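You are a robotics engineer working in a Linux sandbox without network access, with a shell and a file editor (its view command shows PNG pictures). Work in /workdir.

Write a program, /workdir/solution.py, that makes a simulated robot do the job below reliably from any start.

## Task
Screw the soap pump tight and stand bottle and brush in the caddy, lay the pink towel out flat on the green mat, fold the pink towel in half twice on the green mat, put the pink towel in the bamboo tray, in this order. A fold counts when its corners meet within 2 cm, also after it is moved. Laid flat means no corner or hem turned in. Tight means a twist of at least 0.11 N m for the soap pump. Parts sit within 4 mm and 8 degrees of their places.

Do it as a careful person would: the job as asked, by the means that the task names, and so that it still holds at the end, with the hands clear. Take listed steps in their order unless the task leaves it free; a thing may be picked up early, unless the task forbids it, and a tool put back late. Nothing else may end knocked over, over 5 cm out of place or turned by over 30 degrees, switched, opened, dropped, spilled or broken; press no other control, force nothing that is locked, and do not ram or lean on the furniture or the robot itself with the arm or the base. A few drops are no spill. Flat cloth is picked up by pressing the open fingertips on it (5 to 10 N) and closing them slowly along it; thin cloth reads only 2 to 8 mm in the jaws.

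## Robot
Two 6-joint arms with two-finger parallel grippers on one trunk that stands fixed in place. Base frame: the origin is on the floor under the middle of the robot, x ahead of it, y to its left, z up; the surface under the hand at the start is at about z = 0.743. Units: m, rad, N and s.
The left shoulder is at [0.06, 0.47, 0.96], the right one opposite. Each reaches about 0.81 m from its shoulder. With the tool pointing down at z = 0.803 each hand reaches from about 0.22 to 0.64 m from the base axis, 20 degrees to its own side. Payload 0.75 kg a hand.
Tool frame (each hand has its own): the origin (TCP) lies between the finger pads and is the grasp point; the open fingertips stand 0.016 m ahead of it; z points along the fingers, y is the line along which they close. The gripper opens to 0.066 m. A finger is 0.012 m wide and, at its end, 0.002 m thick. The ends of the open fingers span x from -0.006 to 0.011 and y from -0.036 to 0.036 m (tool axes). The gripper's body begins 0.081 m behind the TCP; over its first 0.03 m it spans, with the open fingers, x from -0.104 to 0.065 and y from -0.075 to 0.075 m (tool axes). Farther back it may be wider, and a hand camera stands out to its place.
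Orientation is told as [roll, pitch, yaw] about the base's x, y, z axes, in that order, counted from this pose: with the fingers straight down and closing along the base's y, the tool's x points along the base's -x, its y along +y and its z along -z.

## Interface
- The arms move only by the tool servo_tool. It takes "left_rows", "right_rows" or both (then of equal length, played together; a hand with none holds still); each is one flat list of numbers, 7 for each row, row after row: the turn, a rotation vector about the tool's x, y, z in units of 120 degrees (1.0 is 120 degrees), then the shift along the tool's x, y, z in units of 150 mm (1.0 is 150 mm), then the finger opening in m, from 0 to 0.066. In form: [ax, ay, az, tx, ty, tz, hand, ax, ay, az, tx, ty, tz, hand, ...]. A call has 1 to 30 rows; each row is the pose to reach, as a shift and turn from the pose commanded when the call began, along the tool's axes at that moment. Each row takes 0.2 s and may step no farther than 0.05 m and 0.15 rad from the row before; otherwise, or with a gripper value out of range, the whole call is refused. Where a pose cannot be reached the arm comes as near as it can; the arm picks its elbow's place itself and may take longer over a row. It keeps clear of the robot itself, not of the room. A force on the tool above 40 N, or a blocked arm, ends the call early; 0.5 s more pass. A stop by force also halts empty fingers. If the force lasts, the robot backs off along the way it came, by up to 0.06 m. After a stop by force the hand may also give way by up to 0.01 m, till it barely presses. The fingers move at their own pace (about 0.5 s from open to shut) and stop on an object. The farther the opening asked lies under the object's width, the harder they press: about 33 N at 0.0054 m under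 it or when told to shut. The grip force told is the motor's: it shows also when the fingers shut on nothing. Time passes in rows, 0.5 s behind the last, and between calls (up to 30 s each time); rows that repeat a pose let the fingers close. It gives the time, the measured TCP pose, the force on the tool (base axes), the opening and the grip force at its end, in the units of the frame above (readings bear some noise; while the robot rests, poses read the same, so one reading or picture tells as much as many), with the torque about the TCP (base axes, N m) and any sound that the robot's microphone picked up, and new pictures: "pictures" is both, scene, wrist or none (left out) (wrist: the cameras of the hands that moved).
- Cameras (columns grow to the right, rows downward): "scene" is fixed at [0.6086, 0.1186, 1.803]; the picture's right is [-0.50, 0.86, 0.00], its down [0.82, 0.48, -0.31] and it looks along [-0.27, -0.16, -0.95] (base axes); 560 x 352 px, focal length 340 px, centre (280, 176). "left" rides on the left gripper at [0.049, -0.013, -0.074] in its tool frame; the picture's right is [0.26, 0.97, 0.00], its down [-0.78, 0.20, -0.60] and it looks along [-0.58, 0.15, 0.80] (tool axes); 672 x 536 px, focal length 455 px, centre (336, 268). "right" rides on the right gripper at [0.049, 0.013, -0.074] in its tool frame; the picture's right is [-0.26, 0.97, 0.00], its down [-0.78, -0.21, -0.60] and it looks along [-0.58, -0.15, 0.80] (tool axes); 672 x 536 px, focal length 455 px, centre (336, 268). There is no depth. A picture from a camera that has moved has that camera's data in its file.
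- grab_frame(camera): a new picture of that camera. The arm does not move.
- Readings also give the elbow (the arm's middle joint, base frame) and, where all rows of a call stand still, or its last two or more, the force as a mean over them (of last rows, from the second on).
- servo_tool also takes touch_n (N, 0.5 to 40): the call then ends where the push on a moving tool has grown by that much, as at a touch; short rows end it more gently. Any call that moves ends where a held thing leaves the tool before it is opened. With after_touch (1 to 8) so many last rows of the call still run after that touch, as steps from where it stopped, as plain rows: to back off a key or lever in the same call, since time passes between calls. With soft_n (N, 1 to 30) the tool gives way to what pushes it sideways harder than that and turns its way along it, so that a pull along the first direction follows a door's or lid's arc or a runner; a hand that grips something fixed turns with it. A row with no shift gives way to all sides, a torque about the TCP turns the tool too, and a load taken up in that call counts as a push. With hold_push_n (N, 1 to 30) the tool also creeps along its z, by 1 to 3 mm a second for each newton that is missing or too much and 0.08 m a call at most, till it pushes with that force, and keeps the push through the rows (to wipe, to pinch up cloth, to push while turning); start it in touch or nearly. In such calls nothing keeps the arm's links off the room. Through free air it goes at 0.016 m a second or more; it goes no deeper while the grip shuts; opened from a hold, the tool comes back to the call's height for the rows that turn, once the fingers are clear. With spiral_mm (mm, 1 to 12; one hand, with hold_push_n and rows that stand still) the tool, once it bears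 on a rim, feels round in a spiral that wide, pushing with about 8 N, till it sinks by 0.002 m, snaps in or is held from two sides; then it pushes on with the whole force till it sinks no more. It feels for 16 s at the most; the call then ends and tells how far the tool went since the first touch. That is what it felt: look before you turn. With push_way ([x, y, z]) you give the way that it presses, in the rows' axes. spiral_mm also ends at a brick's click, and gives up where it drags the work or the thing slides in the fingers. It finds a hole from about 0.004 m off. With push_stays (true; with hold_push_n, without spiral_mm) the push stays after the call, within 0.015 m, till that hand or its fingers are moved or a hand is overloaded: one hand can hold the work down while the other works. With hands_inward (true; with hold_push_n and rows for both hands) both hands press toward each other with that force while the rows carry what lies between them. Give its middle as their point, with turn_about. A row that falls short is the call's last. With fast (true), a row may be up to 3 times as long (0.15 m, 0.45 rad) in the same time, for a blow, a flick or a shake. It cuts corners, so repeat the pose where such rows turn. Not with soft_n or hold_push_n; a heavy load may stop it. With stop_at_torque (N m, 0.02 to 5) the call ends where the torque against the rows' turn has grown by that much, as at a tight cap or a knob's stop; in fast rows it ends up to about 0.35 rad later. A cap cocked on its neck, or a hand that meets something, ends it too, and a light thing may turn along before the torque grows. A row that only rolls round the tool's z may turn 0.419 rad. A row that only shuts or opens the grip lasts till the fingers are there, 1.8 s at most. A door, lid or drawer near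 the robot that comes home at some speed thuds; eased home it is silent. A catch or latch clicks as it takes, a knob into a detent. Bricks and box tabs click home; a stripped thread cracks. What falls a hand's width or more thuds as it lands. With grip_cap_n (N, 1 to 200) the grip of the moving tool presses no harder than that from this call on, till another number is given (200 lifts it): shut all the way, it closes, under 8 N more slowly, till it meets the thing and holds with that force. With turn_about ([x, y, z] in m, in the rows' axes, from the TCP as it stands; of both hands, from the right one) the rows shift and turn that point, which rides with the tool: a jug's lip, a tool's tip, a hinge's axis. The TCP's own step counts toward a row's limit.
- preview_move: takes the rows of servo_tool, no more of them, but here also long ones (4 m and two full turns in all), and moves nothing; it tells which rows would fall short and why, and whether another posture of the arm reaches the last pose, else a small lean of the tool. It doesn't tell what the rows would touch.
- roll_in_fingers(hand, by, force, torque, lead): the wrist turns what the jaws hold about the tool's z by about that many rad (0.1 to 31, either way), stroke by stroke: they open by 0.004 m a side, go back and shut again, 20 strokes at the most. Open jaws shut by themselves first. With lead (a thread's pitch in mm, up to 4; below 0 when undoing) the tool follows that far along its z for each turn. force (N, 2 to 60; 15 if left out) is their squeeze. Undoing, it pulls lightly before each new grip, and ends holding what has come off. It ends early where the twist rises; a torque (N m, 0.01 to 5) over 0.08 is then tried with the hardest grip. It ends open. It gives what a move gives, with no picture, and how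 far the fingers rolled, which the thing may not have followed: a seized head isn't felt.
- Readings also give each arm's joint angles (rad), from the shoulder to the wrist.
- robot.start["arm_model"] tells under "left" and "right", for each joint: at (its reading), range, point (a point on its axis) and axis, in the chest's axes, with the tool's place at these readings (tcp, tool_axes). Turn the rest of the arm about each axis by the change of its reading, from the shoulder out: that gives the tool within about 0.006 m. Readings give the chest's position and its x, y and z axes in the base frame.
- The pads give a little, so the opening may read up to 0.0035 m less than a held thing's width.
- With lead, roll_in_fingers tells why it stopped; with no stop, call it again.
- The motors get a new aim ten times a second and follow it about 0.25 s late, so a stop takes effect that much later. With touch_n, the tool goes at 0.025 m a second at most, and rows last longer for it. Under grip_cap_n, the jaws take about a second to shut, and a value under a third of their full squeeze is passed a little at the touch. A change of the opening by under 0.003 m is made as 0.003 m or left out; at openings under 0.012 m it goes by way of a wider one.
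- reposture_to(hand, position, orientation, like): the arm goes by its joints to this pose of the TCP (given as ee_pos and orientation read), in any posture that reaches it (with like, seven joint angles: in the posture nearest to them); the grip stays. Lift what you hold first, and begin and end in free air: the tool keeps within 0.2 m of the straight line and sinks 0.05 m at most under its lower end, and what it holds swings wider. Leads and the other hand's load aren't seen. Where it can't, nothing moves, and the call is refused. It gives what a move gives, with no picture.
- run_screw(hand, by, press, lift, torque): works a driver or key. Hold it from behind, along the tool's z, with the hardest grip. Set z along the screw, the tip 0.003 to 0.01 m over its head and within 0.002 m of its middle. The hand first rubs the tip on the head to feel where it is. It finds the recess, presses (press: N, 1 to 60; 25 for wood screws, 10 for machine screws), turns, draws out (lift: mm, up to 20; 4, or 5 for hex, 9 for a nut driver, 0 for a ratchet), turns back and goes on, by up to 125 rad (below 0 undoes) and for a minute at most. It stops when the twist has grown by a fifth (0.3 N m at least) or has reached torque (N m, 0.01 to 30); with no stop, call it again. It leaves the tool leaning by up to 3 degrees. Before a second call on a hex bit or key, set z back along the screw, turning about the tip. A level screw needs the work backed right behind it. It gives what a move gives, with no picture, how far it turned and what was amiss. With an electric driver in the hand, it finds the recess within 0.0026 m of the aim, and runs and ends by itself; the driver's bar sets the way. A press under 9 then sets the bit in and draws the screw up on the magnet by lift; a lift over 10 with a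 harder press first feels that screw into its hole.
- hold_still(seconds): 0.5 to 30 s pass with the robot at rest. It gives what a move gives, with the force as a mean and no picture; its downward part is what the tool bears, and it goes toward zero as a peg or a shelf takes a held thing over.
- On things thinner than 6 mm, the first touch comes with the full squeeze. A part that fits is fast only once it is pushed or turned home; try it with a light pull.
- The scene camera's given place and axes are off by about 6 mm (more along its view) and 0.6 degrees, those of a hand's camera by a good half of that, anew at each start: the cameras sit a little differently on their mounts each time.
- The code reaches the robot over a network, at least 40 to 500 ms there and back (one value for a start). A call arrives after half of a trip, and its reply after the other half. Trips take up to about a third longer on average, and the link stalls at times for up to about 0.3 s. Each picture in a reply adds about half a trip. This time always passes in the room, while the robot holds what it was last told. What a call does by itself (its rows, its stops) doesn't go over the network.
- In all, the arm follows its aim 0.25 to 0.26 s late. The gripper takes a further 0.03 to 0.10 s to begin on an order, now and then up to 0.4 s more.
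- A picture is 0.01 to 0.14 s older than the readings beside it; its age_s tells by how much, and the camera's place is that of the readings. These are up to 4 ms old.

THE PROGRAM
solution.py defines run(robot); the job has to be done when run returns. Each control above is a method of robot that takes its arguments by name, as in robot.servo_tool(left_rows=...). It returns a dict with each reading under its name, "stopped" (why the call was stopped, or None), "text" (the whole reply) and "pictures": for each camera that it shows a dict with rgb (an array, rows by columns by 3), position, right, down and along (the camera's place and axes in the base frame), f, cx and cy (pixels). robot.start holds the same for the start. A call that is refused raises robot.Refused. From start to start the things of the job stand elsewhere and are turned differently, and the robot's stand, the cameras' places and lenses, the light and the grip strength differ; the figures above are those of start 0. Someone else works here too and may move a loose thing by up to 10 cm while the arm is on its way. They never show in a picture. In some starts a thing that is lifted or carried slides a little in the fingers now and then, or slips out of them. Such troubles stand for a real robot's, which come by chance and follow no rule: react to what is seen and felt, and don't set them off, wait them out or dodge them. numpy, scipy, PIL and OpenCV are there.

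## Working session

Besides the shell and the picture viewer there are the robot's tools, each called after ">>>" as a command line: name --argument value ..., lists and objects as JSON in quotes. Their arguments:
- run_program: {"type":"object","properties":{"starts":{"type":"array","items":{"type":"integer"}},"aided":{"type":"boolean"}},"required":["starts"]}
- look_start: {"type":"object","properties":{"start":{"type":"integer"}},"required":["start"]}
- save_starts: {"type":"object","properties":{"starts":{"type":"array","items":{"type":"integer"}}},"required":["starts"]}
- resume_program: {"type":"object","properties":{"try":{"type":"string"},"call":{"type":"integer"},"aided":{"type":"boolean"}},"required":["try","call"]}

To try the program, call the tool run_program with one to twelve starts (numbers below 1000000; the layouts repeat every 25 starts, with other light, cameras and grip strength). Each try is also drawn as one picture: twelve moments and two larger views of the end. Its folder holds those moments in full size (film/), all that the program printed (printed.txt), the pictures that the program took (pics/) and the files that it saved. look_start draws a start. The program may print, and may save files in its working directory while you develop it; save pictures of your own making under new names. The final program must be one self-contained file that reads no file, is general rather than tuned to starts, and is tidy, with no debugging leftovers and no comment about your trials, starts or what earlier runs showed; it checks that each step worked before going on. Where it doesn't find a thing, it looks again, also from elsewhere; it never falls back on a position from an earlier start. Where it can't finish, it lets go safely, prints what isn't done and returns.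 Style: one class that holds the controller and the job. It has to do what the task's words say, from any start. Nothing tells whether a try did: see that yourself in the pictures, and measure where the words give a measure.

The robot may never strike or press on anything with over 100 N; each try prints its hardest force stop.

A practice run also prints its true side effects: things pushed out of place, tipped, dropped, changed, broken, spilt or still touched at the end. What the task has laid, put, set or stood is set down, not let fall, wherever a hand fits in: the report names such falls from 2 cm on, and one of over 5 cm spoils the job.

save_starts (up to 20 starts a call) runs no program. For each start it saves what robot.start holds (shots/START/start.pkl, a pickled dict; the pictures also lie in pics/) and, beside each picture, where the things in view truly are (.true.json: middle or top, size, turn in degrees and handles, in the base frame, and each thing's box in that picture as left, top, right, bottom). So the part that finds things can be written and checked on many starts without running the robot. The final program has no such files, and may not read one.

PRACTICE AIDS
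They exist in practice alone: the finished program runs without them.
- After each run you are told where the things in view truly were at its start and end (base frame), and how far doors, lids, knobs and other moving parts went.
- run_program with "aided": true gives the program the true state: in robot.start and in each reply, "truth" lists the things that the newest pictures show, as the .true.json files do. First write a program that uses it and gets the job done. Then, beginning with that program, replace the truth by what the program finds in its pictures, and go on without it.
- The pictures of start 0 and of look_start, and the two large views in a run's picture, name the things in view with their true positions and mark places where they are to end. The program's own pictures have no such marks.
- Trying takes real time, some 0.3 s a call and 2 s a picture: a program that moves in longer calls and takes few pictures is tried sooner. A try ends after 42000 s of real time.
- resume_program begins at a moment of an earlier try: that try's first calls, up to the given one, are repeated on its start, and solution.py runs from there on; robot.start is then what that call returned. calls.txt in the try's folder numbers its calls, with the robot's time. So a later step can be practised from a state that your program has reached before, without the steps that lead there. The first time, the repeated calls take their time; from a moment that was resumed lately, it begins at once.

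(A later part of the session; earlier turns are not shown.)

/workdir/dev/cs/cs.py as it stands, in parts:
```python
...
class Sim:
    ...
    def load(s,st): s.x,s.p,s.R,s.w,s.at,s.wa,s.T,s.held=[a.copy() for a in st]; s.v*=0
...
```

```bash
cd /workdir/dev; cat src/p_towel.py
```

```text
    # ------------------------------------------------------------ holding cloth

    def fingertip(self, hand):
        position, axes = self.goal(hand)
        return position + axes @ FINGERTIP

    def spin(self, hand):
        """How far the hand is rolled against the plane of its arm."""
        arm = self.arm[hand]
        return -arm.goal[5] * arm.links.sense[5] - arm.goal[3] * arm.links.sense[3] * np.cos(arm.goal[4])

    def unleaned(self, hand):
        """The tool's axes as they are turned now, but with the fingers straight down."""
        axes = self.goal(hand)[1]
        return turn(turn_between(axes[:, 2], -UP)) @ axes

    def reaching(self, hand, tip, axes):
        """These tool axes, swung outward just enough for the fingertips to reach a point."""
        hinge = level(self.outward(hand, tip) - np.pi / 2)
        for lean in np.radians(np.arange(0, 120, 3)):
            leaned = turn(lean * hinge) @ axes
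            if self.within_reach(hand, tip - leaned @ FINGERTIP, leaned):
                return leaned
        raise Failure(f"the {hand} hand cannot reach {np.round(tip, 3)}")

    def pinch_axes(self, hand, tip, closing, freedom=0.0, roll=0.0):
        """A tool that closes about along a heading; roll lowers the finger that lies toward that heading."""
        out = self.outward(hand, tip)
        options = sorted(((lean, off, flip) for lean in np.radians(np.arange(-20, 53, 4)) for flip in (0, np.pi)
                          for off in np.linspace(-freedom, freedom, 7 if freedom else 1)),
                         key=lambda option: abs(option[0]) + 0.7 * abs(option[1]) + 0.1 * option[2])
        for margin, roll in ((0.012, roll), (0.003, roll), (0.003, roll / 2), (0.0, 0.0)):
            for lean, off, flip in options:
                yaw = out + wrap(closing + off - np.pi / 2 - out, np.pi)
                axes = turn(roll * level(closing + off + np.pi / 2)) @ tool_axes(yaw + flip, lean, yaw)
                if abs(wrap(yaw + flip - out)) < 2.2 and all(
                        self.has_room(tip + 0.012 * UP + shift * level(closing) - axes @ FINGERTIP, axes, 0.0, None, margin, hand)
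                        for shift in (-0.012, 0.012)):
                    return axes
        raise Failure(f"the {hand} hand cannot reach {np.round(tip, 3)}")

    def trace(self, tips, axes=None, step=0.03, **options):
        """Leads the fingertips of one or both hands through lists of points, in step with each other."""
        legs = {hand: [] for hand in tips}
        for hand, points in tips.items():
            joints = self.arm[hand].goal
            for point, frame in zip(points, axes[hand] if axes else [self.unleaned(hand)] * len(points)):
                frame = self.reaching(hand, point, frame)
                leg = np.array([joints] + self.line(hand, point - frame @ FINGERTIP, frame, step / 3, joints))
                legs[hand].append(leg)
                joints = leg[-1]
        counts = [round(max(max(1, (len(leg) - 1) * max(1 / 3, np.abs(np.diff(leg, axis=0)).max() / 0.28)) for leg in both))
                  for both in zip(*legs.values())]
        return self.follow({hand: [row for leg, count in zip(legs[hand], counts) for row in resampled(leg, count)]
                            for hand in tips}, **options)

    def carry_cloth(self, tips, axes=None, step=0.04):
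        stopped = self.trace(tips, axes, step)
        if not all(self.holds_cloth(hand) for hand in tips):
            raise Failure("the towel slipped from the fingers")
        if stopped:
            raise Failure("the towel could not be moved")

    def come_over(self, grips):
        """Brings open hands through free air to above their grips."""
        paths = {}
        for hand, (tip, _, axes) in grips.items():
            top = at_height(tip, SAFE_Z)
            frame = self.reaching(hand, top, axes)
            paths[hand] = self.arc(hand, self.solve(hand, top - frame @ FINGERTIP, frame))
        self.follow(paths, dict.fromkeys(grips, OPEN))
        for hand in grips:
            if not self.arm[hand].sure:
                self.resync(hand)

    def rise(self, *hands):
        self.trace({hand: [at_height(self.fingertip(hand), max(SAFE_Z, self.fingertip(hand)[2]))] for hand in hands}, step=0.045)

    def slide_fingers(self, ends, opening, rows, **options):
        """Moves the fingers steadily to an opening while the fingertips' middle goes to a point."""
        paths, openings = {}, {}
        for hand, end in ends.items():
            axes, first = self.reaching(hand, end, self.goal(hand)[1]), self.arm[hand].goal
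            last = self.line(hand, end - axes @ FINGERTIP, axes)[-1]
            paths[hand] = list(resampled(np.array([first, last]), rows)) + [last] * 2
            openings[hand] = np.r_[np.linspace(self.arm[hand].opening, opening, rows + 1)[1:], opening, opening]
        return self.follow(paths, openings, free=False, **options)

    def press(self, tips, axes, opening):
        """Lowers the fingertips toward points until they press on something. Returns how much higher they aim then."""
        axes = {hand: [frame] * 2 for hand, frame in axes.items()}
        self.trace({hand: [tip + 0.04 * UP, tip + 0.015 * UP] for hand, tip in tips.items()}, axes,
                   openings=dict.fromkeys(tips, opening))
        give = {hand: PRESS * np.clip((norm((tip - self.arm[hand].links.shoulder)[:2]) / 0.52) ** 2, 0.5, 1.3)
                for hand, tip in tips.items()}
        rise = {hand: -give[hand] for hand in tips}
        before = {hand: self.reading[hand + "_contact_force"][2] for hand in tips}
        for _ in range(3):
            stopped = self.trace({hand: [tip + rise[hand] * UP] for hand, tip in tips.items()}, axes, 0.008, free=False)
            if stopped:
                return {hand: self.fingertip(hand)[2] - tip[2] - give[hand] for hand, tip in tips.items()}
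            errors = {hand: self.pose(hand)[0][2] - self.goal(hand)[0][2] - give[hand] for hand in tips}
            self.say("press", mm(list(errors.values())), "rise", mm(list(rise.values())), [mm(self.pose(hand)[0] - self.goal(hand)[0]).tolist() for hand in tips], "F", [round(self.reading[hand + "_contact_force"][2] - before[hand]) for hand in tips])
            rise = {hand: rise[hand] + errors[hand] for hand in tips}
            if all(errors[hand] > -0.35 * give[hand] for hand in tips):
                break
        return rise

    def shut(self, hands, rows):
        """Closes the fingers steadily while the arms stand still."""
        tracks = {hand: np.c_[np.tile(self.arm[hand].command, (rows + 3, 1)),
                              np.r_[np.linspace(self.arm[hand].opening, 0, rows + 1), 0, 0]] for hand in hands}
        for hand in hands:
            self.arm[hand].opening = 0.0
        self.play(tracks, grip_cap_n=200)

    def pinch(self, grips, span=0.054, layers=1):
        """Presses the open fingertips on the cloth and closes them along it.

        A grip is (middle of the open fingertips, where they are to meet, tool axes)."""
        top = {hand: (LAYER * layers + 0.005 * abs(frame[2, 0])) * UP for hand, (_, _, frame) in grips.items()}
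        rise = self.press({hand: grip[0] + top[hand] for hand, grip in grips.items()},
                          {hand: grip[2] for hand, grip in grips.items()}, span)
        ends = {hand: grip[1] + top[hand] + rise[hand] * UP for hand, grip in grips.items()}
        if all(start is end for start, end, _ in grips.values()):
            if any(norm(end - self.fingertip(hand)) > 0.002 for hand, end in ends.items()):
                self.slide_fingers(ends, span, 1)
            self.shut(grips, 9)
        elif self.slide_fingers(ends, 0.0, 10, grip_cap_n=200):
            self.shut(grips, 3)
        self.trace({hand: [self.fingertip(hand) + 0.03 * UP] for hand in grips},
                   {hand: [grip[2]] for hand, grip in grips.items()}, 0.015)
        self.say("width", [float(mm(self.width(hand))) for hand in grips])
        return all(self.holds_cloth(hand) for hand in grips)

    def top_grip(self, hand, point, closing, freedom=0.0):
        point = at_height(point, MAT_Z)
        return point, point, self.pinch_axes(hand, point, closing, freedom)

    def edge_grip(self, hand, edge, outward, span=0.054, roll=0.1, freedom=0.0):
        """A grip in which one finger holds the cloth down while the other sweeps its edge up against it."""
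        edge = at_height(edge, MAT_Z)
        axes = self.pinch_axes(hand, edge - 0.035 * outward, heading(outward), freedom, roll)
        across = axes[:, 1] * np.sign(axes[:, 1] @ outward)
        outer = edge + 0.006 * unit(at_height(across, 0))
        return outer - span / 2 * across - LAYER * UP, at_height(outer - span * across, MAT_Z) - 0.002 * UP, axes

    def holds_cloth(self, hand):
        return 0.001 < self.width(hand) < 0.03

    def lay_down(self, ends, way, drop, axes=None, lean=0.0):
        """Lifts the held cloth clear and lays it down, trailing behind the hands as they go one way to their ends."""
        axes = axes or {hand: self.unleaned(hand) for hand in ends}
        starts = {hand: at_height(end - (drop + 0.04) * way, MAT_Z + drop + 0.04) for hand, end in ends.items()}
        self.carry_cloth({hand: [at_height(self.fingertip(hand), start[2] + 0.01), start + 0.02 * UP, start]
                          for hand, start in starts.items()}, {hand: [self.unleaned(hand), axes[hand], axes[hand]] for hand in ends})
        self.tw()
        leaned = {hand: turn(lean * np.cross(UP, way)) @ axes[hand] for hand in ends}
        self.carry_cloth({hand: [starts[hand] + 0.08 * way - 0.055 * UP, end - 0.03 * way + 0.02 * UP, end]
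                          for hand, end in ends.items()}, {hand: [axes[hand], leaned[hand], leaned[hand]] for hand in ends}, 0.025)
        self.tw()

    def release_cloth(self, ways, opening, stroke=0.0):
        """Opens the hands so that the finger on one side moves away and the other follows by a stroke, and lifts them."""
        across = {hand: at_height(self.goal(hand)[1][:, 1], 0) for hand in ways}
        self.slide_fingers({hand: self.fingertip(hand) + (opening / 2 + stroke) * np.sign(across[hand] @ way) * across[hand]
                            for hand, way in ways.items()}, opening, 5)
        self.rise(*ways)

    def watch(self, hand, target, distance, slant=0.4, bearing=None):
        """A picture of a target from a hand's camera, taken as steeply as the arm allows."""
        camera = self.arm[hand].camera
        bearing = self.outward(hand, target) if bearing is None else bearing
        for slant in np.arange(slant, 1.7, 0.05):
            ahead, axes = tool_axes(bearing, slant)[:, 2], tool_axes(bearing, slant - 0.62)
            axes = turn(turn_between(axes @ camera.axes[:, 2], ahead)) @ axes
            position = target - distance * ahead - axes @ camera.position
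            if self.within_reach(hand, position, axes):
                break
        self.travel(hand, position, axes, OPEN)
        return self.look(hand)

    def on_mat(self, x, y, z=0.0):
        return at_height(self.mat, MAT_Z) + about_z(self.mat[2]) @ [x, y, z]

    def survey(self, layers=1):
        """The towel as the scene camera shows it with the arms out of the way."""
        self.park(*HANDS)
        sheet = sheet_of(cloth_map([self.look("scene")], MAT_Z + LAYER * (layers + 1) / 4)[0])
        self.say("sheet", mm(sheet.middle), mm(sheet.size), "area %.3f" % (sheet.area / TOWEL.prod()), np.round([corner_angle(sheet, c) for c in sheet.corners], 2), [has_open_edge(sheet, s) for s in (-1, 1)], lies_flat(sheet)); self.tw()
        return sheet

    # ------------------------------------------------------------ spreading the towel

    def grab_heap(self, sheet):
        """Takes the towel by the tip that sticks out most, or else anywhere. Returns the hand that holds it."""
        middle = sheet.points.mean(0)
        hand = "left" if middle[1] > 0.05 else "right"
        for attempt in range(4):
            cloth = cloth_map([self.watch(hand, middle, 0.42)], MAT_Z + 0.008)[0]
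            if attempt == 0:
                points = GRID[cloth]
                far = points[np.argmax(norm(points - points.mean(0)))]
                tip, inward = cloth_tip(cloth, unit(far - points.mean(0)), far)
                place = tip + 0.028 * inward, heading(inward) + np.pi / 2, 0.6
            else:
                depth = cv2.distanceTransform(cloth.astype(np.uint8), cv2.DIST_L2, 5) * CELL
                points = GRID[depth > min(0.01 + 0.015 * attempt, 0.8 * depth.max())]
                point = points[np.argmin(norm(points - [0.4, 0.2 * SIDE[hand], 0]))]
                place = point, self.outward(hand, point) + np.pi / 2, 0.4
            self.say("heap", attempt, mm(place[0]))
            try:
                grip = self.top_grip(hand, *place)
            except Failure:
                continue
            if self.pinch({hand: grip}, layers=1 + (attempt > 0)):
                return hand
        raise Failure("the towel could not be picked up")

    def hanging_length(self, hand, watcher):
        """Lifts the towel clear by one hand; the other's camera measures how far it hangs down."""
        side = SIDE[hand]
        top = np.array([0.35, 0.06 * side, 1.37])
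        self.carry_cloth({hand: [(self.fingertip(hand) + top) / 2, top]}, step=0.045)
        view = self.watch(watcher, top - 0.4 * UP, 0.42, 1.42, 1.3 * side)
        parts = blobs(pink_mask(view), 500)
        if not parts:
            raise Failure("the towel slipped from the fingers")
        ray, ahead = rays(view, outline(parts[0])), unit(at_height(top - view.position, 0))
        points = view.position + ray * ((top - view.position) @ ahead / (ray @ ahead))[:, None]
        return top[2] - points[:, 2].min()

    def take_lowest_corner(self, hand, taker, length, inset):
        """Trails the hanging towel's lowest corner on the mat, where the other hand pinches it."""
        side = SIDE[hand]
        first = np.array([0.35, -0.06 * side, MAT_Z + length + 0.015])
        self.carry_cloth({hand: [first, first + [0, 0.26 * side, -0.19]]}, step=0.035)
        spot = at_height(first + [0, 0.04 * side, 0], MAT_Z)
        for attempt in range(3):
            view = self.watch(taker, spot, 0.33, 0.6, 1.3 * side)
            tip, inward = cloth_tip(cloth_map([view], MAT_Z + 0.005)[0], -side * level(np.pi / 2))
            self.say("corner", taker, mm(tip), inward)
            if self.pinch({taker: self.top_grip(taker, tip + (inset + 0.005 * attempt) * inward, heading(inward) + np.pi / 2, 0.6)}):
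                return
        raise Failure("the towel's corner could not be picked up")

    def take_diagonal(self, sheet):
        """Passes the towel from hand to hand until they hold opposite corners. Returns the length between them."""
        hand = self.grab_heap(sheet)
        for count in range(7):
            other = HANDS[hand == "left"]
            length = self.hanging_length(hand, other)
            self.say("length", length); self.tw()
            found = length > 0.48
            self.take_lowest_corner(hand, other, length, 0.09 if count == 3 and not found else 0.025)
            if found:
                return length - 0.025
            self.carry_cloth({other: [np.array([0.35, 0.06 * SIDE[other], 1.05])]}, step=0.045)
            self.set_fingers(hand, OPEN)
            hand = other
        raise Failure("the towel's corners were not found")

    def lay_out(self, side, height, axes=None):
        """Lays the towel on the mat by the corners of a long edge, which ends on the near (-1) or far (1) side."""
        ahead = np.clip(0.385 - self.mat[0], -0.022, 0.022) + side * (TOWEL[0] / 2 - 0.035)
        self.lay_down({hand: self.on_mat(ahead, SIDE[hand] * (TOWEL[1] / 2 - 0.03) - 0.02, height) for hand in HANDS},
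                      side * level(self.mat[2]), TOWEL[0] - 0.03, axes)
        self.release_cloth({hand: np.array([side, SIDE[hand], 0]) for hand in HANDS}, 0.05)

    def shake_out(self, sheet):
        """Finds opposite corners, lays the towel down by them, and changes one for a corner of a long edge."""
        span = min(self.take_diagonal(sheet) - 0.01, 0.465)
        self.lay_down({hand: np.array([0.51, self.mat[1] - 0.04 + SIDE[hand] * span / 2, MAT_Z + 0.02]) for hand in HANDS},
                      level(0), 0.235)
        hand, tip = top_flap(self.look("scene"), self.mat[1] - 0.04)
        self.release_cloth({hand: level(SIDE[hand] * np.pi / 2)}, 0.05)
        for _ in range(3):
            view = self.watch(hand, at_height(tip, MAT_Z), 0.33)
            tip, inward = cloth_tip(cloth_map([view], MAT_Z + 0.005)[0], level(SIDE[hand] * np.radians(160)), tip)
            self.say("flap", hand, mm(tip), inward)
            if self.pinch({hand: self.edge_grip(hand, tip + 0.003 * inward, -inward, freedom=0.6)}):
                return self.lay_out(-1, 0.016)
        raise Failure("the towel's corner could not be picked up")

    def lay_again(self, sheet, side):
        """Lifts the towel by the two free corners of a long edge, so that whatever is turned in falls open."""
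        along = unit(sheet.corners[side, 1] - sheet.corners[side, -1])
        grips = {hand: self.edge_grip(hand, sheet.corners[side, SIDE[hand]],
                                      unit(SIDE[hand] * along + side * np.cross(along, UP)), freedom=0.3) for hand in HANDS}
        self.come_over(grips)
        if not self.pinch(grips):
            raise Failure("the towel's corners could not be picked up")
        swing = about_z(self.mat[2] + np.pi / 2 - heading(along))
        self.lay_out(side, 0.012, {hand: swing @ self.unleaned(hand) for hand in HANDS})

    def spread_towel(self):
        """Returns the towel once it lies flat on the mat."""
        side = 1
        for _ in range(6):
            sheet = self.survey()
            if lies_flat(sheet) and np.all(np.abs(sheet.points - self.on_mat(0, 0))[:, :2] < MAT_HALF + 0.004):
                return sheet
            sides = [one for one in (side, -side) if has_open_edge(sheet, one)]
            if sides:
                self.lay_again(sheet, sides[0])
            else:
                self.shake_out(sheet)
            side = -sides[0] if sides else 1
        raise Failure("the towel does not come to lie flat")

    def drop_towel(self):
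        """After a step has failed: lowers what the hands still hold onto the mat, and lets go."""
        holding = [hand for hand in HANDS if self.holds_cloth(hand)]
        for hand in HANDS:
            if hand not in holding:
                self.set_fingers(hand, OPEN)
                self.rise(hand)
                self.park(hand)
        if holding:
            self.rise(*holding)
            apart = (len(holding) - 1) * 0.13
            self.trace({hand: [self.on_mat(0, SIDE[hand] * (apart or 0.08), height) for height in (0.3, 0.05)] for hand in holding})
            self.release_cloth({hand: SIDE[hand] * level(np.pi / 2) for hand in holding}, OPEN)

    # ------------------------------------------------------------ folding the towel

    def fold_long(self, sheet):
        """Carries the far corners over onto the near ones."""
        across, along = sheet.axes[:, 0], sheet.axes[:, 1]
        slant, swing, stroke = self.option("fold", (0.785, 1, 0.025), (0.785, 0, 0.0), (0.0, 0, 0.025), None, (0.785, 1, 0.0), None, (0.0, 0, 0.0)) or (None,) * 3
        if slant is None:
            return self.fold_back(sheet)
        grips, ends, ways, axes = {}, {}, {}, {}
        for hand in HANDS:
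            aside = SIDE[hand] * along
            inset = (0.0 if slant else 0.018) * aside
            grips[hand] = self.edge_grip(hand, sheet.corners[1, SIDE[hand]] - inset, np.cos(slant) * across + np.sin(slant) * aside)
            ways[hand] = -np.cos(slant) * across + np.sin(slant) * aside
            ends[hand] = sheet.corners[-1, SIDE[hand]] - inset - 0.04 * ways[hand] + 0.018 * UP
        self.come_over(grips)
        if not self.pinch(grips):
            raise Failure("the towel's corners could not be picked up")
        self.tw()
        for hand in HANDS:
            axes[hand] = [about_z(-SIDE[hand] * swing * share * np.pi / 2) @ self.unleaned(hand) for share in (0.3, 0.6, 0.9, 1, 1)]
        self.carry_cloth({hand: [at_height(self.fingertip(hand) + share * (end - self.fingertip(hand)), MAT_Z + height)
                                 for share, height in ((0.3, 0.085), (0.55, 0.095), (0.8, 0.06), (0.95, 0.028), (1, 0.018))]
                          for hand, end in ends.items()}, axes, 0.02)
        self.tw(); self.look("left"); self.look("right")
        if slant and not swing:
            ways = {hand: SIDE[hand] * along for hand in HANDS}
        self.release_cloth(ways, 0.035, stroke)

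    def fold_back(self, sheet):
        """Lifts the towel by its far corners, lays its lower half down, and turns back to lay the upper half on it."""
        across, along = sheet.axes[:, 0], sheet.axes[:, 1]
        grips = {hand: self.edge_grip(hand, sheet.corners[1, SIDE[hand]], unit(SIDE[hand] * along + across)) for hand in HANDS}
        self.come_over(grips)
        if not self.pinch(grips):
            raise Failure("the towel's corners could not be picked up")
        axes = {hand: about_z(self.mat[2]) @ sheet.axes.T @ self.unleaned(hand) for hand in HANDS}

        def both(*points):
            return {hand: [self.on_mat(x - self.mat[0], SIDE[hand] * (TOWEL[1] / 2 - 0.028) - 0.025, z) for x, z in points] for hand in HANDS}

        self.carry_cloth({hand: [at_height(self.fingertip(hand), MAT_Z + 0.3)] + points for hand, points in both((0.46, 0.31)).items()},
                         {hand: [axes[hand]] * 2 for hand in HANDS})
        self.carry_cloth(both((0.38, 0.252), (0.25, 0.125), (0.28, 0.12)), {hand: [axes[hand]] * 3 for hand in HANDS}, 0.025)
        self.tw()
        cloth = cloth_map([self.look("scene")], MAT_Z + LAYER / 2)[0]
        ends = {}
        for hand in HANDS:
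            way = unit(np.array([1, SIDE[hand], 0]))
            corner = cloth_tip(cloth, way)[0]
            self.say("base corner", mm(corner))
            ends[hand] = at_height(corner - 0.038 * way, MAT_Z + 0.018)
        self.carry_cloth({hand: [end - 0.03 * level(0) + 0.025 * UP, end] for hand, end in ends.items()},
                         {hand: [axes[hand]] * 2 for hand in HANDS}, 0.02)
        self.tw(); self.look("left"); self.look("right")
        self.release_cloth({hand: np.array([1, SIDE[hand], 0]) for hand in HANDS}, 0.05)
        self.hem = 1

    def fold_across(self, sheet):
        """Carries the left end of the doubled towel over onto its right end."""
        across, along = sheet.axes[:, 0], sheet.axes[:, 1]
        span, roll, stroke = self.option("across", (0.054, 0.25, 0.025), (0.04, 0.35, 0.025), (0.054, 0.25, 0.0), (0.066, 0.2, 0.03))
        aside = self.hem * (sheet.size[0] / 2 - 0.058)
        grip = self.edge_grip("left", sheet.middle + sheet.size[1] / 2 * along + aside * across, along, span, roll)
        self.come_over({"left": grip})
        if not self.pinch({"left": grip}, span):
            raise Failure("the towel could not be picked up")
        self.tw(); self.look("left")
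        axes = self.unleaned("left")
        apex = at_height(self.fingertip("left"), MAT_Z + 0.19)
        apex[1] = 0.225
        self.carry_cloth({"left": [apex, apex - 0.05 * along - 0.012 * UP]}, {"left": [axes] * 2}, 0.025)
        self.tw()
        base = sheet_of(cloth_map([self.look("scene")], MAT_Z + LAYER)[0] & (GRID[..., 1] < 0.07))
        end = base.middle - base.size[1] / 2 * base.axes[:, 1] + aside * base.axes[:, 0]
        self.say("base", mm(base.middle), mm(base.size), base.axes[:, 1], mm(end))
        end = at_height(end + (span - 0.012) * base.axes[:, 1], MAT_Z + 0.03)
        axes = base.axes @ sheet.axes.T @ axes
        self.carry_cloth({"left": [end + 0.03 * base.axes[:, 1] + 0.025 * UP, end]}, {"left": [axes] * 2}, 0.02)
        self.tw(); self.look("left")
        self.release_cloth({"left": -along}, 0.04, stroke)

    def stow(self, sheet):
        """Takes the folded towel by its four hems and lays it in the tray."""
        if not self.notice(self.look("scene"), TRAY):
            raise Failure("the tray was not found")
        along, (floor, frame) = sheet.axes[:, 1], self.things[TRAY.name]
        span, roll = self.option("stow", (OPEN, 0.4), (0.05, 0.55), (OPEN, 0.7))
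        edge = sheet.middle - sheet.size[1] / 2 * along + self.hem * (sheet.size[0] / 2 - 0.062) * sheet.axes[:, 0]
        grips = {"right": self.edge_grip("right", edge, -along, span, roll)}
        self.come_over(grips)
        if not self.pinch(grips, span):
            raise Failure("the towel could not be picked up")
        self.tw(); self.look("right")
        way = frame[:, 0] * np.sign(frame[0, 0])
        end = floor + (TOWEL[1] / 4 - 0.03) * way + self.hem * 0.012 * np.cross(UP, way)
        self.lay_down({"right": at_height(end, MAT_Z + 0.035)}, way, TOWEL[1] / 2 - 0.03,
                      {"right": about_z(heading(way) - heading(-along)) @ self.unleaned("right")}, 0.3)
        self.release_cloth({"right": way}, 0.045)
```

```bash
cd /workdir/dev; cat devbase.py exp/tw5.py; cat /tmp/b.py pk.py ed.py build.sh
```

```text
# ======================= development only =======================
import pickle, time, os, sys
np.set_printoptions(precision=4,suppress=True,linewidth=170)
def mm(v): return np.round(np.asarray(v)*1000,1)
OPTIONS={}
class TimeUp(BaseException): pass
class Dev(Job):
    cap=4500; cycle=0
    def __init__(self,robot):
        self.resumed=robot.start['time_s']>0.5
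        self.t0=time.time(); self.lags=[]; self.views=[]; self.verbose=False
        if self.resumed:
            s0=pickle.load(open('/workdir/shots/0/start.pkl','rb')); real=robot.start
            robot.start={**s0,**real,'pictures':s0['pictures'],'arm_model':s0['arm_model']}
        super().__init__(robot)
        try: self.variant=int(os.getcwd().split('start')[-1])
        except Exception: self.variant=0
        self.key='%.4f_%.4f_%.1f'%(robot.start['left_ee_pos'][0],robot.start['right_ee_pos'][1],robot.start['pictures'].get('scene',{}).get('f',0))
        self.truths={t['name']:t for t in robot.start.get('truth',[])}
    def say(self,*a):
        with open('log.txt','a') as f: print('[%5.1f]'%self.reading['time_s'],*a,file=f)
        if a and str(a[0]).isupper() and a[0]!='TOWEL': print('[%5.1f r%4.0f]'%(self.reading['time_s'],time.time()-self.t0),*a,flush=True)
    def truth(self,name,cam='scene'):
        if cam: self.look(cam)
        return self.truths.get(name)
    def look(self,name):
        v=super().look(name)
        for t in self.reading.get('truth',[]): self.truths[t['name']]=t
        d={k:w for k,w in vars(v).items() if k!='rgb'}; d['t']=self.reading['time_s']; d['truth']=self.reading.get('truth'); d['n']=len(self.views)
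        d['pose']={h:self.pose(h) for h in HANDS}; d['white']=self.white.get(name); d['mat']=self.mat; d['width']={h:self.width(h) for h in HANDS}
        os.makedirs('v',exist_ok=True); cv2.imwrite('v/%03d_%s.png'%(d['n'],name),v.rgb[...,::-1]); self.views.append(d); v.n=d['n']
        pickle.dump(self.views,open('views.pkl','wb')); return v
    def follow(self,paths,openings=None,free=True,**o):
        if time.time()-self.t0>self.cap: raise TimeUp()
        before={h:self.read_joints(h) for h in paths}
        s=super().follow(paths,openings,free,**o)
        for h in paths:
            a=self.arm[h]
            if not s and not o and free: self.lags.append((h,before[h],self.read_joints(h),a.command.copy(),a.way.copy(),np.array(paths[h][-2] if len(paths[h])>1 else before[h])-paths[h][-1]))
            if self.verbose or s: self.say(h,len(paths[h]),'at',mm(self.pose(h)[0]),'err',mm(self.pose(h)[0]-forward(a.links,paths[h][-1])[0]),'F',self.reading[h+'_contact_force'],'w',mm(self.width(h)),(s or '')[:200])
        return s
    def state(self,name):
        pickle.dump({k:v for k,v in vars(self).items() if k not in('variant','robot','reading','t0','views','lags','resumed')},open(name+'.pkl','wb')); self.say('state',name,'time',self.reading['time_s'])
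    def restore(self,path): vars(self).update(pickle.load(open('/workdir/runs/'+path+'.pkl','rb')))
    def adopt(self,path,sync=HANDS):
        self.restore(path)
        for h in HANDS:
            a=self.arm[h]; q=self.read_joints(h); a.goal=self.joints(h); a.command=q-sag_and_friction(a.links,q)[0]; a.way=np.zeros(6); a.bias*=0
            a.opening=self.width(h) if self.width(h)>.02 else 0.
            if h in sync: self.resync(h)
    def quick(self):
        f='/workdir/dev/cal/'+self.key+'.pkl'
        if os.path.exists(f):
            c=pickle.load(open(f,'rb')); self.mat,self.scene_error,self.white=c[:3]
            for h in HANDS:
                self.resync(h); self.arm[h].offset,self.arm[h].camera=c[3][h]; self.arm[h].goal=self.arm[h].goal+self.arm[h].offset
            self.follow({h:self.line(h,at_height(self.goal(h)[0],1.05)) for h in HANDS}); self.park(*HANDS)
        else:
            self.calibrate()
            pickle.dump((self.mat,self.scene_error,self.white,{h:(self.arm[h].offset,self.arm[h].camera) for h in HANDS}),open('cal_'+self.key+'.pkl','wb'))
        self.say('mat',self.mat)
    def tw(self):
        t=self.truth('pink towel')
        if t: self.say('TOWEL',np.int32(mm(t['own_corners'])).tolist(),t['lies_open'],t['top_z'],'tips',[np.int32(mm(self.pose(h)[0]+self.pose(h)[1]@FINGERTIP)).tolist() for h in HANDS],[float(mm(self.width(h))) for h in HANDS])
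        return t
    def true_pose(self,shape):
        t=self.truths.get({'brush':'nail brush','caddy':'stone caddy','tray':'bamboo tray',DISPENSER.name:'soap bottle'}.get(shape.name,shape.name))
        return t
    def seen(self,shape,pose,quality=None,before=None):
        t=self.true_pose(shape)
        if pose is None: self.say('  see',shape.name,'NONE'); return
        c=placed(pose,np.array({'soap pump':[.0055,0,.0215],'caddy':[0,0,.017],'brush':[0,0,.033],'tray':[0,0,.011]}.get(shape.name,[0,0,.054])))
        self.say('  see',shape.name,mm(pose[0]).tolist(),'tilt %.0f'%np.degrees(np.arccos(np.clip(pose[1][2,2],-1,1))),'err',t and mm(c-t['centre']).tolist(),'' if quality is None else 'q %.2f'%quality,'' if before is None else 'moved %s'%mm(pose[0]-before[0]).tolist())
    def truth_line(self,*shapes):
        if not self.truths: return
        self.look('left'); self.say('  true',*[(s.name[-5:],np.int32(mm(t['centre'])).tolist(),t['yaw'],t['tilt']) for s in shapes for t in [self.true_pose(s)] if t],'F',self.reading['left_contact_force'],'T',self.reading['left_ft_torque'])
    def option(self,name,*values):
        v=values[OPTIONS.get(name,lambda n,c:0)(self.variant,self.cycle)%len(values)]; self.say('option',name,v); return v
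    def tail(self):
        return ' | '.join(l for l in self.reading['text'].split('\n') if not l.startswith(('left_','right_','chest','time_s','truth')))[:500]
    def done(self): pickle.dump(self.lags,open('lags.pkl','wb'))
OPTIONS.update(fold=lambda v,c:v-100+2*c,across=lambda v,c:v+c,stow=lambda v,c:v+c)
def closeups(j,sheet,where):
    for h,y in where: j.watch(h,sheet.middle+sheet.axes@[0,y,0],.3,.2,0.)
def drag(j,sheet):
    tips={h:sheet.middle+sheet.axes@[j.hem*(sheet.size[0]/2-.035),SIDE[h]*.18,2*LAYER+.003] for h in HANDS}
    g={h:j.top_grip(h,tips[h],np.pi/2,.5) for h in HANDS}; j.come_over(g); A={h:g[h][2] for h in HANDS}
    r=j.press(tips,A,.012); j.tw()
    for d in (-.015,.015):
        j.trace({h:[j.fingertip(h)+[d,0,0]] for h in HANDS},{h:[A[h]] for h in HANDS},.005,free=False); j.say('drag',d); j.tw()
    j.rise(*HANDS)
def report(j,name):
    C=np.array(j.truths['pink towel']['own_corners']); D=norm(C[:,None,:2]-C[:,:2])
    if name=='FOLD1':
        C=C[np.argsort(C[:,1])]; j.say(name,[np.int32(mm(np.diff(P[np.argsort(P[:,2])],axis=0)[0])).tolist() for P in (C[:2],C[2:])])
        return max(norm((C[0]-C[1])[:2]),norm((C[2]-C[3])[:2]))
    j.say(name,mm(D.max()),np.int32(mm(C[np.argsort(C[:,2])]-C[np.argmin(C[:,2])])).tolist()); return D.max()
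def towel(j):
    global lies_flat
    real=lies_flat; t=[0]
    lies_flat=lambda s: real(s) or (j.reading['time_s']>t[0]+150 and s.area>.92*TOWEL.prod())
    scene=j.look('scene')
    for s in (BOTTLE,BRUSH,CADDY): j.notice(scene,s)
    for attempt in range(9):
        try:
            t[0]=j.reading['time_s']; j.hem=-1
            sheet=j.spread_towel(); j.state('flat%d'%j.cycle); j.say('FLAT',j.truths['pink towel']['lies_open'])
            j.fold_long(sheet); sheet=j.survey(2); e=report(j,'FOLD1'); j.state('fold1_%d'%j.cycle)
            closeups(j,sheet,[('left',.17),('right',-.17)])
            if j.variant%3==1 and j.cycle==0: drag(j,sheet); sheet=j.survey(2); report(j,'FOLD1')
            if e<.07:
                j.park(*HANDS); j.fold_across(sheet); sheet=j.survey(4); e=report(j,'FOLD2'); j.state('fold2_%d'%j.cycle)
                closeups(j,sheet,[('right',-.05)]); j.park('right')
                j.stow(sheet); j.survey(4); report(j,'TRAY')
                j.watch('right',j.things['tray'][0],.35,.2,0.)
            j.cycle+=1
        except Failure as e:
            j.say('RETRY',e); j.tw()
            j.drop_towel()
def run(robot):
    j=Dev(robot); j.quick()
    try:
        if j.variant>=100: towel(j)
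        else:
            j.fill_caddy(); j.truth_line(BOTTLE,BRUSH,CADDY)
            j.travel('left',j.goal('left')[0]+.1*UP,j.goal('left')[1]); j.park('left')
    except Failure as e: j.say('FAIL',e)
    except TimeUp: j.say('TIMEUP')
    j.done()
import sys; sys.path.insert(0,"/workdir/dev")
from pk import *
run=sys.argv[1]; ns=[int(a) for a in sys.argv[2].split(',')]; cols=int(sys.argv[3]) if len(sys.argv)>3 else 3; sc=float(sys.argv[4]) if len(sys.argv)>4 else .8
vs=load(run); ims=[]
for n in ns:
    v=vs[n]; im=v.rgb.copy()
    if v.name=='scene':
        c=project(v,np.array([.39,-.08,.78])); x,y=int(c[0]),int(c[1]); im=cv2.resize(im[max(y-107,0):y+107,max(x-134,0):x+134],None,fx=2.5,fy=2.5,interpolation=cv2.INTER_CUBIC)
    cv2.putText(im,f'{run} t{v.t:.0f} {v.name} n{v.n}',(5,20),0,.7,(255,255,0),2); ims.append(im)
tile(ims,cols,sc)
import sys,pickle,cv2,numpy as np
sys.path.insert(0,'/workdir/dev')
from lib import *
def load(run):
    vs=pickle.load(open(f'/workdir/runs/{run}/views.pkl','rb')); out=[]
    for d in vs:
        v=SimpleNamespace(**d); v.rgb=cv2.imread(f'/workdir/runs/{run}/v/%03d_%s.png'%(v.n,v.name))[...,::-1].copy(); out.append(v)
    return out
def tile(ims,cols,scale=1.0,out='/workdir/dev/m1.png'):
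    h=max(i.shape[0] for i in ims); w=max(i.shape[1] for i in ims); rows=-(-len(ims)//cols)
    M=np.zeros((rows*h,cols*w,3),np.uint8)
    for k,i in enumerate(ims): M[k//cols*h:k//cols*h+i.shape[0],k%cols*w:k%cols*w+i.shape[1]]=i
    cv2.imwrite(out,cv2.resize(M,None,fx=scale,fy=scale,interpolation=cv2.INTER_AREA)[...,::-1])
def sub(f,*pairs):
    s=open(f).read()
    for a,b in pairs:
        assert a in s,(f,a)
        s=s.replace(a,b)
    open(f,'w').write(s)
def between(f,a,b,new):
    s=open(f).read(); i=s.index(a); k=s.index(b,i+1) if b else len(s)
    open(f,'w').write(s[:i]+new+s[k:])
#!/bin/bash
# build.sh [experiment]  -> solution.py
cd /workdir/dev
for f in /workdir/runs/*/cal_*.pkl; do [ -f "$f" ] && cp -n "$f" cal/$(basename $f | sed 's/^cal_//'); done
cat src/[a-y]_*.py > lib.py
if [ -n "$1" ]; then cat lib.py devbase.py exp/$1.py > ../solution.py; else cat lib.py src/z_run.py > ../solution.py; fi
python3 -m py_compile ../solution.py && echo built $1 $(date)
```

```bash
cd /workdir/runs; awk -F'[][]' '$2+0>195' 020_start1/log.txt | cut -c1-230 | head -70
```

```text
[200.3] stroke 0.27 [313.8  25.4 865.1] 30.6 stopped in row 3 (left hand): the torque grew by the amount asked; the commanded pose is n
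[200.3]   true (' pump', [321, 21, 860], 59.0, 1) ('ottle', [316, 25, 797], 38.0, 1) F [-0.6, 1.2, -0.7] T [0.01, -0.07, -0.21]
[211.1] right 25 at [ 527.8 -348.6  978.5] err [256.5 236.8 -99.9] F [0.0, -2.5, -4.9] w 66.0 out of reach
[211.1] state tight time 211.1
[215.3]   see caddy [292.4, 326.7, 739.8] tilt 0 err [-3.6, 0.7, -0.2] q 0.00 
[218.1]   see soap bottle with its pump [313.3, 26.8, 743.0] tilt 0 err [-1.7, 0.8, -0.0] q 0.00 
[220.8]   see soap bottle with its pump [312.6, 26.7, 743.0] tilt 0 err [-2.4, 0.7, -0.0] q 0.99 
[221.8]   see soap bottle with its pump [312.6, 27.0, 742.9] tilt 0 err [-2.4, 1.0, -0.1] q 1.00 
[224.3]   see soap bottle with its pump [312.8, 26.8, 743.8] tilt 0 err [-2.2, 0.8, 0.8] q 0.99 
[229.1] grip soap bottle with its pump 31.2 [ -1.   -0.3 116.4]
[234.6]   see soap bottle with its pump [317.6, 360.4, 792.0] tilt 1 err [-4.2, 1.0, -1.0] q 0.77 moved [-0.6, 0.8, -1.4]
[234.6]   see caddy [292.3, 327.0, 739.6] tilt 0 err [-3.7, 1.0, -0.4] q 0.95 moved [-0.1, 0.2, -0.2]
[235.9]   see soap bottle with its pump [323.3, 327.8, 789.4] tilt 0 err [-4.0, 1.8, -0.6] q 0.81 moved [0.0, -0.1, -0.4]
[235.9]   see caddy [291.8, 327.7, 739.4] tilt 0 err [-4.2, 1.7, -0.6] q 0.88 moved [-0.5, 0.8, -0.2]
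[241.9] settled [-0.1  0.2 -0.6]
[241.9]   true (' pump', [325, 326, 833], -22.0, 1) ('caddy', [296, 326, 757], -91.0, 0) F [9.4, -5.6, -4.7] T [0.06, -0.03, -0.01]
[251.1]   see soap bottle with its pump [323.8, 326.4, 748.4] tilt 1 err [-2.7, 1.7, -1.6] q 0.92 moved [-0.5, 0.3, 0.1]
[251.1]   see caddy [292.6, 327.4, 738.9] tilt 0 err [-3.4, 1.4, -1.1] q 0.94 moved [0.8, -0.4, -0.5]
[251.1] sunk [-1.2  0.7 24.5]
[251.1]   true (' pump', [326, 325, 804], -23.0, 1) ('caddy', [296, 326, 757], -91.0, 0) F [-2.6, 1.7, 20.4] T [0.18, 0.55, 0.06]
[255.4]   see soap bottle with its pump [322.8, 323.8, 745.4] tilt 0 err [-2.2, -2.2, -4.6] q 0.83 moved [0.2, -3.3, -1.5]
[258.3]   see caddy NONE
[261.6]   see caddy NONE
[264.5]   see caddy [293.0, 326.9, 739.9] tilt 0 err [-3.0, 0.9, -0.1] q 0.00 
[266.1]   see caddy [292.5, 327.5, 739.9] tilt 0 err [-3.5, 1.5, -0.1] q 0.00 
[268.2]   see brush [381.1, 435.1, 740.0] tilt 0 err [-2.9, 0.1, 0.0] q 0.00 
[271.3]   see brush [381.5, 436.4, 740.7] tilt 0 err [-2.5, 1.4, 0.7] q 0.99 
[272.5]   see brush [380.5, 437.0, 741.3] tilt 0 err [-3.4, 2.0, 1.3] q 0.98 
[275.2]   see brush [380.8, 437.2, 742.6] tilt 0 err [-3.2, 2.2, 2.6] q 0.99 
[280.4] grip brush 28.4 [11.4  1.  61.4]
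[283.1] left 16 at [232.7 477.  821.2] err [  3.  146.4 -35.8] F [8.1, 2.2, -3.9] w 28.4 out of reach
[283.1] RETRY the way of the brush was blocked
[284.0] left 21 at [232.6 476.7 821.3] err [-219.5  368.6    0.7] F [9.4, -0.7, -4.8] w 28.4 out of reach
[291.6]   see caddy [292.5, 327.0, 739.9] tilt 0 err [-3.5, 1.0, -0.1] q 0.00 
[293.8]   see brush [230.3, 475.6, 740.0] tilt 0 err [-2.7, -0.4, 0.0] q 0.00 
[297.3]   see brush [231.9, 477.5, 740.1] tilt 0 err [-1.1, 1.5, 0.1] q 0.81 
[298.6]   see brush [231.2, 477.4, 740.2] tilt 0 err [-1.9, 1.4, 0.2] q 0.95 
[301.4]   see brush [230.2, 477.3, 742.4] tilt 0 err [-2.8, 1.3, 2.4] q 0.84 
[305.1] grip brush 28.4 [ 5.9  0.3 61.1]
[308.9]   see brush [224.1, 331.2, 792.9] tilt 1 err [-3.6, 1.0, 1.9] q 0.94 moved [0.4, -0.4, -1.1]
[308.9]   see caddy [292.9, 327.3, 739.8] tilt 0 err [-3.1, 1.3, -0.2] q 0.24 moved [0.4, 0.3, -0.1]
[308.9] RETRY the caddy is not where it was
[324.7]   see caddy NONE
[328.2]   see caddy NONE
[331.2]   see caddy [293.7, 327.3, 739.9] tilt 0 err [-2.3, 1.3, -0.1] q 0.00 
[333.0]   see caddy [292.8, 328.0, 739.9] tilt 0 err [-3.2, 2.0, -0.1] q 0.00 
[335.5]   see brush [450.8, 109.3, 743.0] tilt 0 err [-2.2, -0.7, 0.0] q 0.00 
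[338.7]   see brush NONE
[341.8]   see brush [451.8, 110.0, 743.0] tilt 0 err [-1.2, 0.0, 0.0] q 0.00 
[345.0]   see brush NONE
[347.9]   see brush [451.4, 108.8, 743.0] tilt 0 err [-1.6, -1.2, 0.0] q 0.00 
[350.9]   see brush NONE
[353.5]   see brush [452.3, 107.8, 743.0] tilt 0 err [-0.7, -2.2, 0.0] q 0.00 
[356.9]   see brush NONE
[359.6]   see brush [453.3, 109.7, 743.0] tilt 0 err [0.3, -0.3, 0.0] q 0.00 
[359.6] RETRY the brush could not be approached
[363.1]   see caddy [293.2, 326.3, 739.9] tilt 0 err [-2.8, 0.3, -0.1] q 0.00 
[365.8]   see brush [451.6, 110.3, 743.0] tilt 0 err [-1.4, 0.3, 0.0] q 0.00 
[368.5]   see brush [451.4, 110.5, 743.4] tilt 0 err [-1.6, 0.5, 0.4] q 0.58 
[369.6]   see brush NONE
[372.4]   see brush [452.6, 109.1, 743.1] tilt 0 err [-0.4, -0.9, 0.1] q 0.00 
[375.4]   see brush NONE
[378.2]   see brush [452.1, 109.4, 743.0] tilt 0 err [-0.9, -0.6, 0.0] q 0.00 
[381.2]   see brush NONE
[384.0]   see brush [451.9, 109.1, 743.0] tilt 0 err [-1.1, -0.9, 0.0] q 0.00 
[386.6]   see brush NONE
[389.4]   see brush [452.2, 108.4, 743.0] tilt 0 err [-0.8, -1.6, 0.0] q 0.00 
[389.4] RETRY the brush could not be approached
[391.0] FAIL the brush could not be approached
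```

```bash
cd /workdir/runs; awk -F'[][]' '$2+0>315' 020_start9/log.txt | cut -c1-200 | head -34; python3 - <<'E'
import pickle
for r in ('020_start1','020_start9'):
    print(r,[(v['n'],v['name'][0],int(v['t'])) for v in pickle.load(open(r+'/views.pkl','rb'))][-60:])
E
```

```text
[323.1] settled [ 1.  -0.   0.2]
[323.1]   true (' pump', [324, 351, 832], 133.0, 0) ('caddy', [294, 362, 757], -110.0, 0) F [-0.5, -1.4, -5.1] T [-0.02, -0.23, -0.06]
[335.4]   see soap bottle with its pump [319.8, 350.6, 748.8] tilt 1 err [-4.8, -0.2, -1.2] q 0.93 moved [-0.7, 0.2, 0.1]
[335.4]   see caddy [289.3, 361.6, 738.8] tilt 0 err [-4.7, -0.4, -1.2] q 0.98 moved [-0.0, -0.1, -0.2]
[335.4] sunk [-2.2  0.8 24. ]
[335.4]   true (' pump', [324, 351, 804], 133.0, 1) ('caddy', [294, 362, 757], -110.0, 0) F [-1.1, 2.4, 20.4] T [0.16, 0.45, 0.08]
[341.1]   see soap bottle with its pump [318.2, 350.7, 746.2] tilt 0 err [-4.8, -0.3, -3.8] q 0.88 moved [0.7, -0.6, -0.6]
[345.3]   see caddy NONE
[349.3]   see caddy NONE
[353.0]   see caddy [291.9, 362.3, 739.9] tilt 0 err [-2.1, 0.3, -0.1] q 0.00 
[355.5]   see caddy NONE
[358.4]   see caddy NONE
[361.5]   see caddy NONE
[363.8]   see caddy NONE
[366.4]   see caddy NONE
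[368.7]   see caddy NONE
[371.8]   see caddy NONE
[374.1]   see caddy NONE
[374.1] RETRY the caddy was not found
[379.1]   see caddy NONE
[382.9]   see caddy NONE
[386.8]   see caddy [291.0, 362.0, 739.9] tilt 0 err [-3.0, 0.0, -0.1] q 0.00 
[389.2]   see caddy NONE
[392.0]   see caddy NONE
[394.9]   see caddy NONE
[397.2]   see caddy NONE
[399.7]   see caddy NONE
[402.1]   see caddy NONE
[405.1]   see caddy NONE
[407.5]   see caddy NONE
[407.5] RETRY the caddy was not found
[412.6]   see caddy NONE
[416.5]   see caddy NONE
[420.0]   see caddy [290.8, 362.1, 739.9] tilt 0 err [-3.2, 0.1, -0.1] q 0.00 
020_start1 [(16, 'r', 120), (17, 'l', 130), (18, 'l', 131), (19, 'l', 137), (20, 'l', 141), (21, 'l', 141), (22, 'l', 146), (23, 'l', 162), (24, 'l', 175), (25, 'l', 189), (26, 'l', 200), (27, 'l', 215), (28, 'l', 218), (29, 'l', 220), (30, 'l', 221), (31, 'l', 224), (32, 'l', 234), (33, 'l', 235), (34, 'l', 241), (35, 'l', 251), (36, 'l', 251), (37, 'l', 255), (38, 'l', 258), (39, 's', 261), (40, 'l', 264), (41, 'l', 266), (42, 'l', 268), (43, 'l', 271), (44, 'l', 272), (45, 'l', 275), (46, 'l', 291), (47, 'l', 293), (48, 'l', 297), (49, 'l', 298), (50, 'l', 301), (51, 'l', 308), (52, 'l', 324), (53, 's', 328), (54, 'l', 331), (55, 'l', 333), (56, 'l', 335), (57, 'l', 338), (58, 'l', 341), (59, 'l', 345), (60, 'l', 347), (61, 'l', 350), (62, 'l', 353), (63, 'l', 356), (64, 'l', 359), (65, 'l', 363), (66, 'l', 365), (67, 'l', 368), (68, 'l', 369), (69, 'l', 372), (70, 'l', 375), (71, 'l', 378), (72, 'l', 381), (73, 'l', 384), (74, 'l', 386), (75, 'l', 389)]
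020_start9 [(34, 'l', 208), (35, 'l', 223), (36, 'l', 238), (37, 'l', 253), (38, 'l', 265), (39, 'l', 287), (40, 'l', 291), (41, 'l', 295), (42, 'l', 296), (43, 'l', 300), (44, 'l', 312), (45, 'l', 314), (46, 'l', 323), (47, 'l', 335), (48, 'l', 335), (49, 'l', 341), (50, 'l', 345), (51, 's', 349), (52, 'l', 353), (53, 'l', 355), (54, 'l', 358), (55, 'l', 361), (56, 'l', 363), (57, 'l', 366), (58, 'l', 368), (59, 'l', 371), (60, 'l', 374), (61, 'l', 379), (62, 's', 382), (63, 'l', 386), (64, 'l', 389), (65, 'l', 392), (66, 'l', 394), (67, 'l', 397), (68, 'l', 399), (69, 'l', 402), (70, 'l', 405), (71, 'l', 407), (72, 'l', 412), (73, 's', 416), (74, 'l', 420), (75, 'l', 422), (76, 'l', 425), (77, 'l', 427), (78, 'l', 430), (79, 'l', 432), (80, 'l', 435), (81, 'l', 437), (82, 'l', 440), (83, 'l', 445), (84, 's', 448), (85, 'l', 452), (86, 'l', 455), (87, 'l', 457), (88, 'l', 460), (89, 'l', 462), (90, 'l', 465), (91, 'l', 467), (92, 'l', 470), (93, 'l', 472)]
```

```bash
cd /workdir/dev; python3 /tmp/b.py 020_start1 38,40,51,57,59,68 3 0.6; cp m1.png m2.png; python3 /tmp/b.py 020_start9 50,52,53 3 0.6; grep -n "reach" /workdir/runs/020_start1/calls.txt | cut -c1-400 | head -5; sed -n 1,3p /workdir/runs/020_start1/calls.txt | cut -c1-300
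```

```text
1 0.8 s reposture_to
2 1.6 s reposture_to
3 2.6 s servo_tool
```

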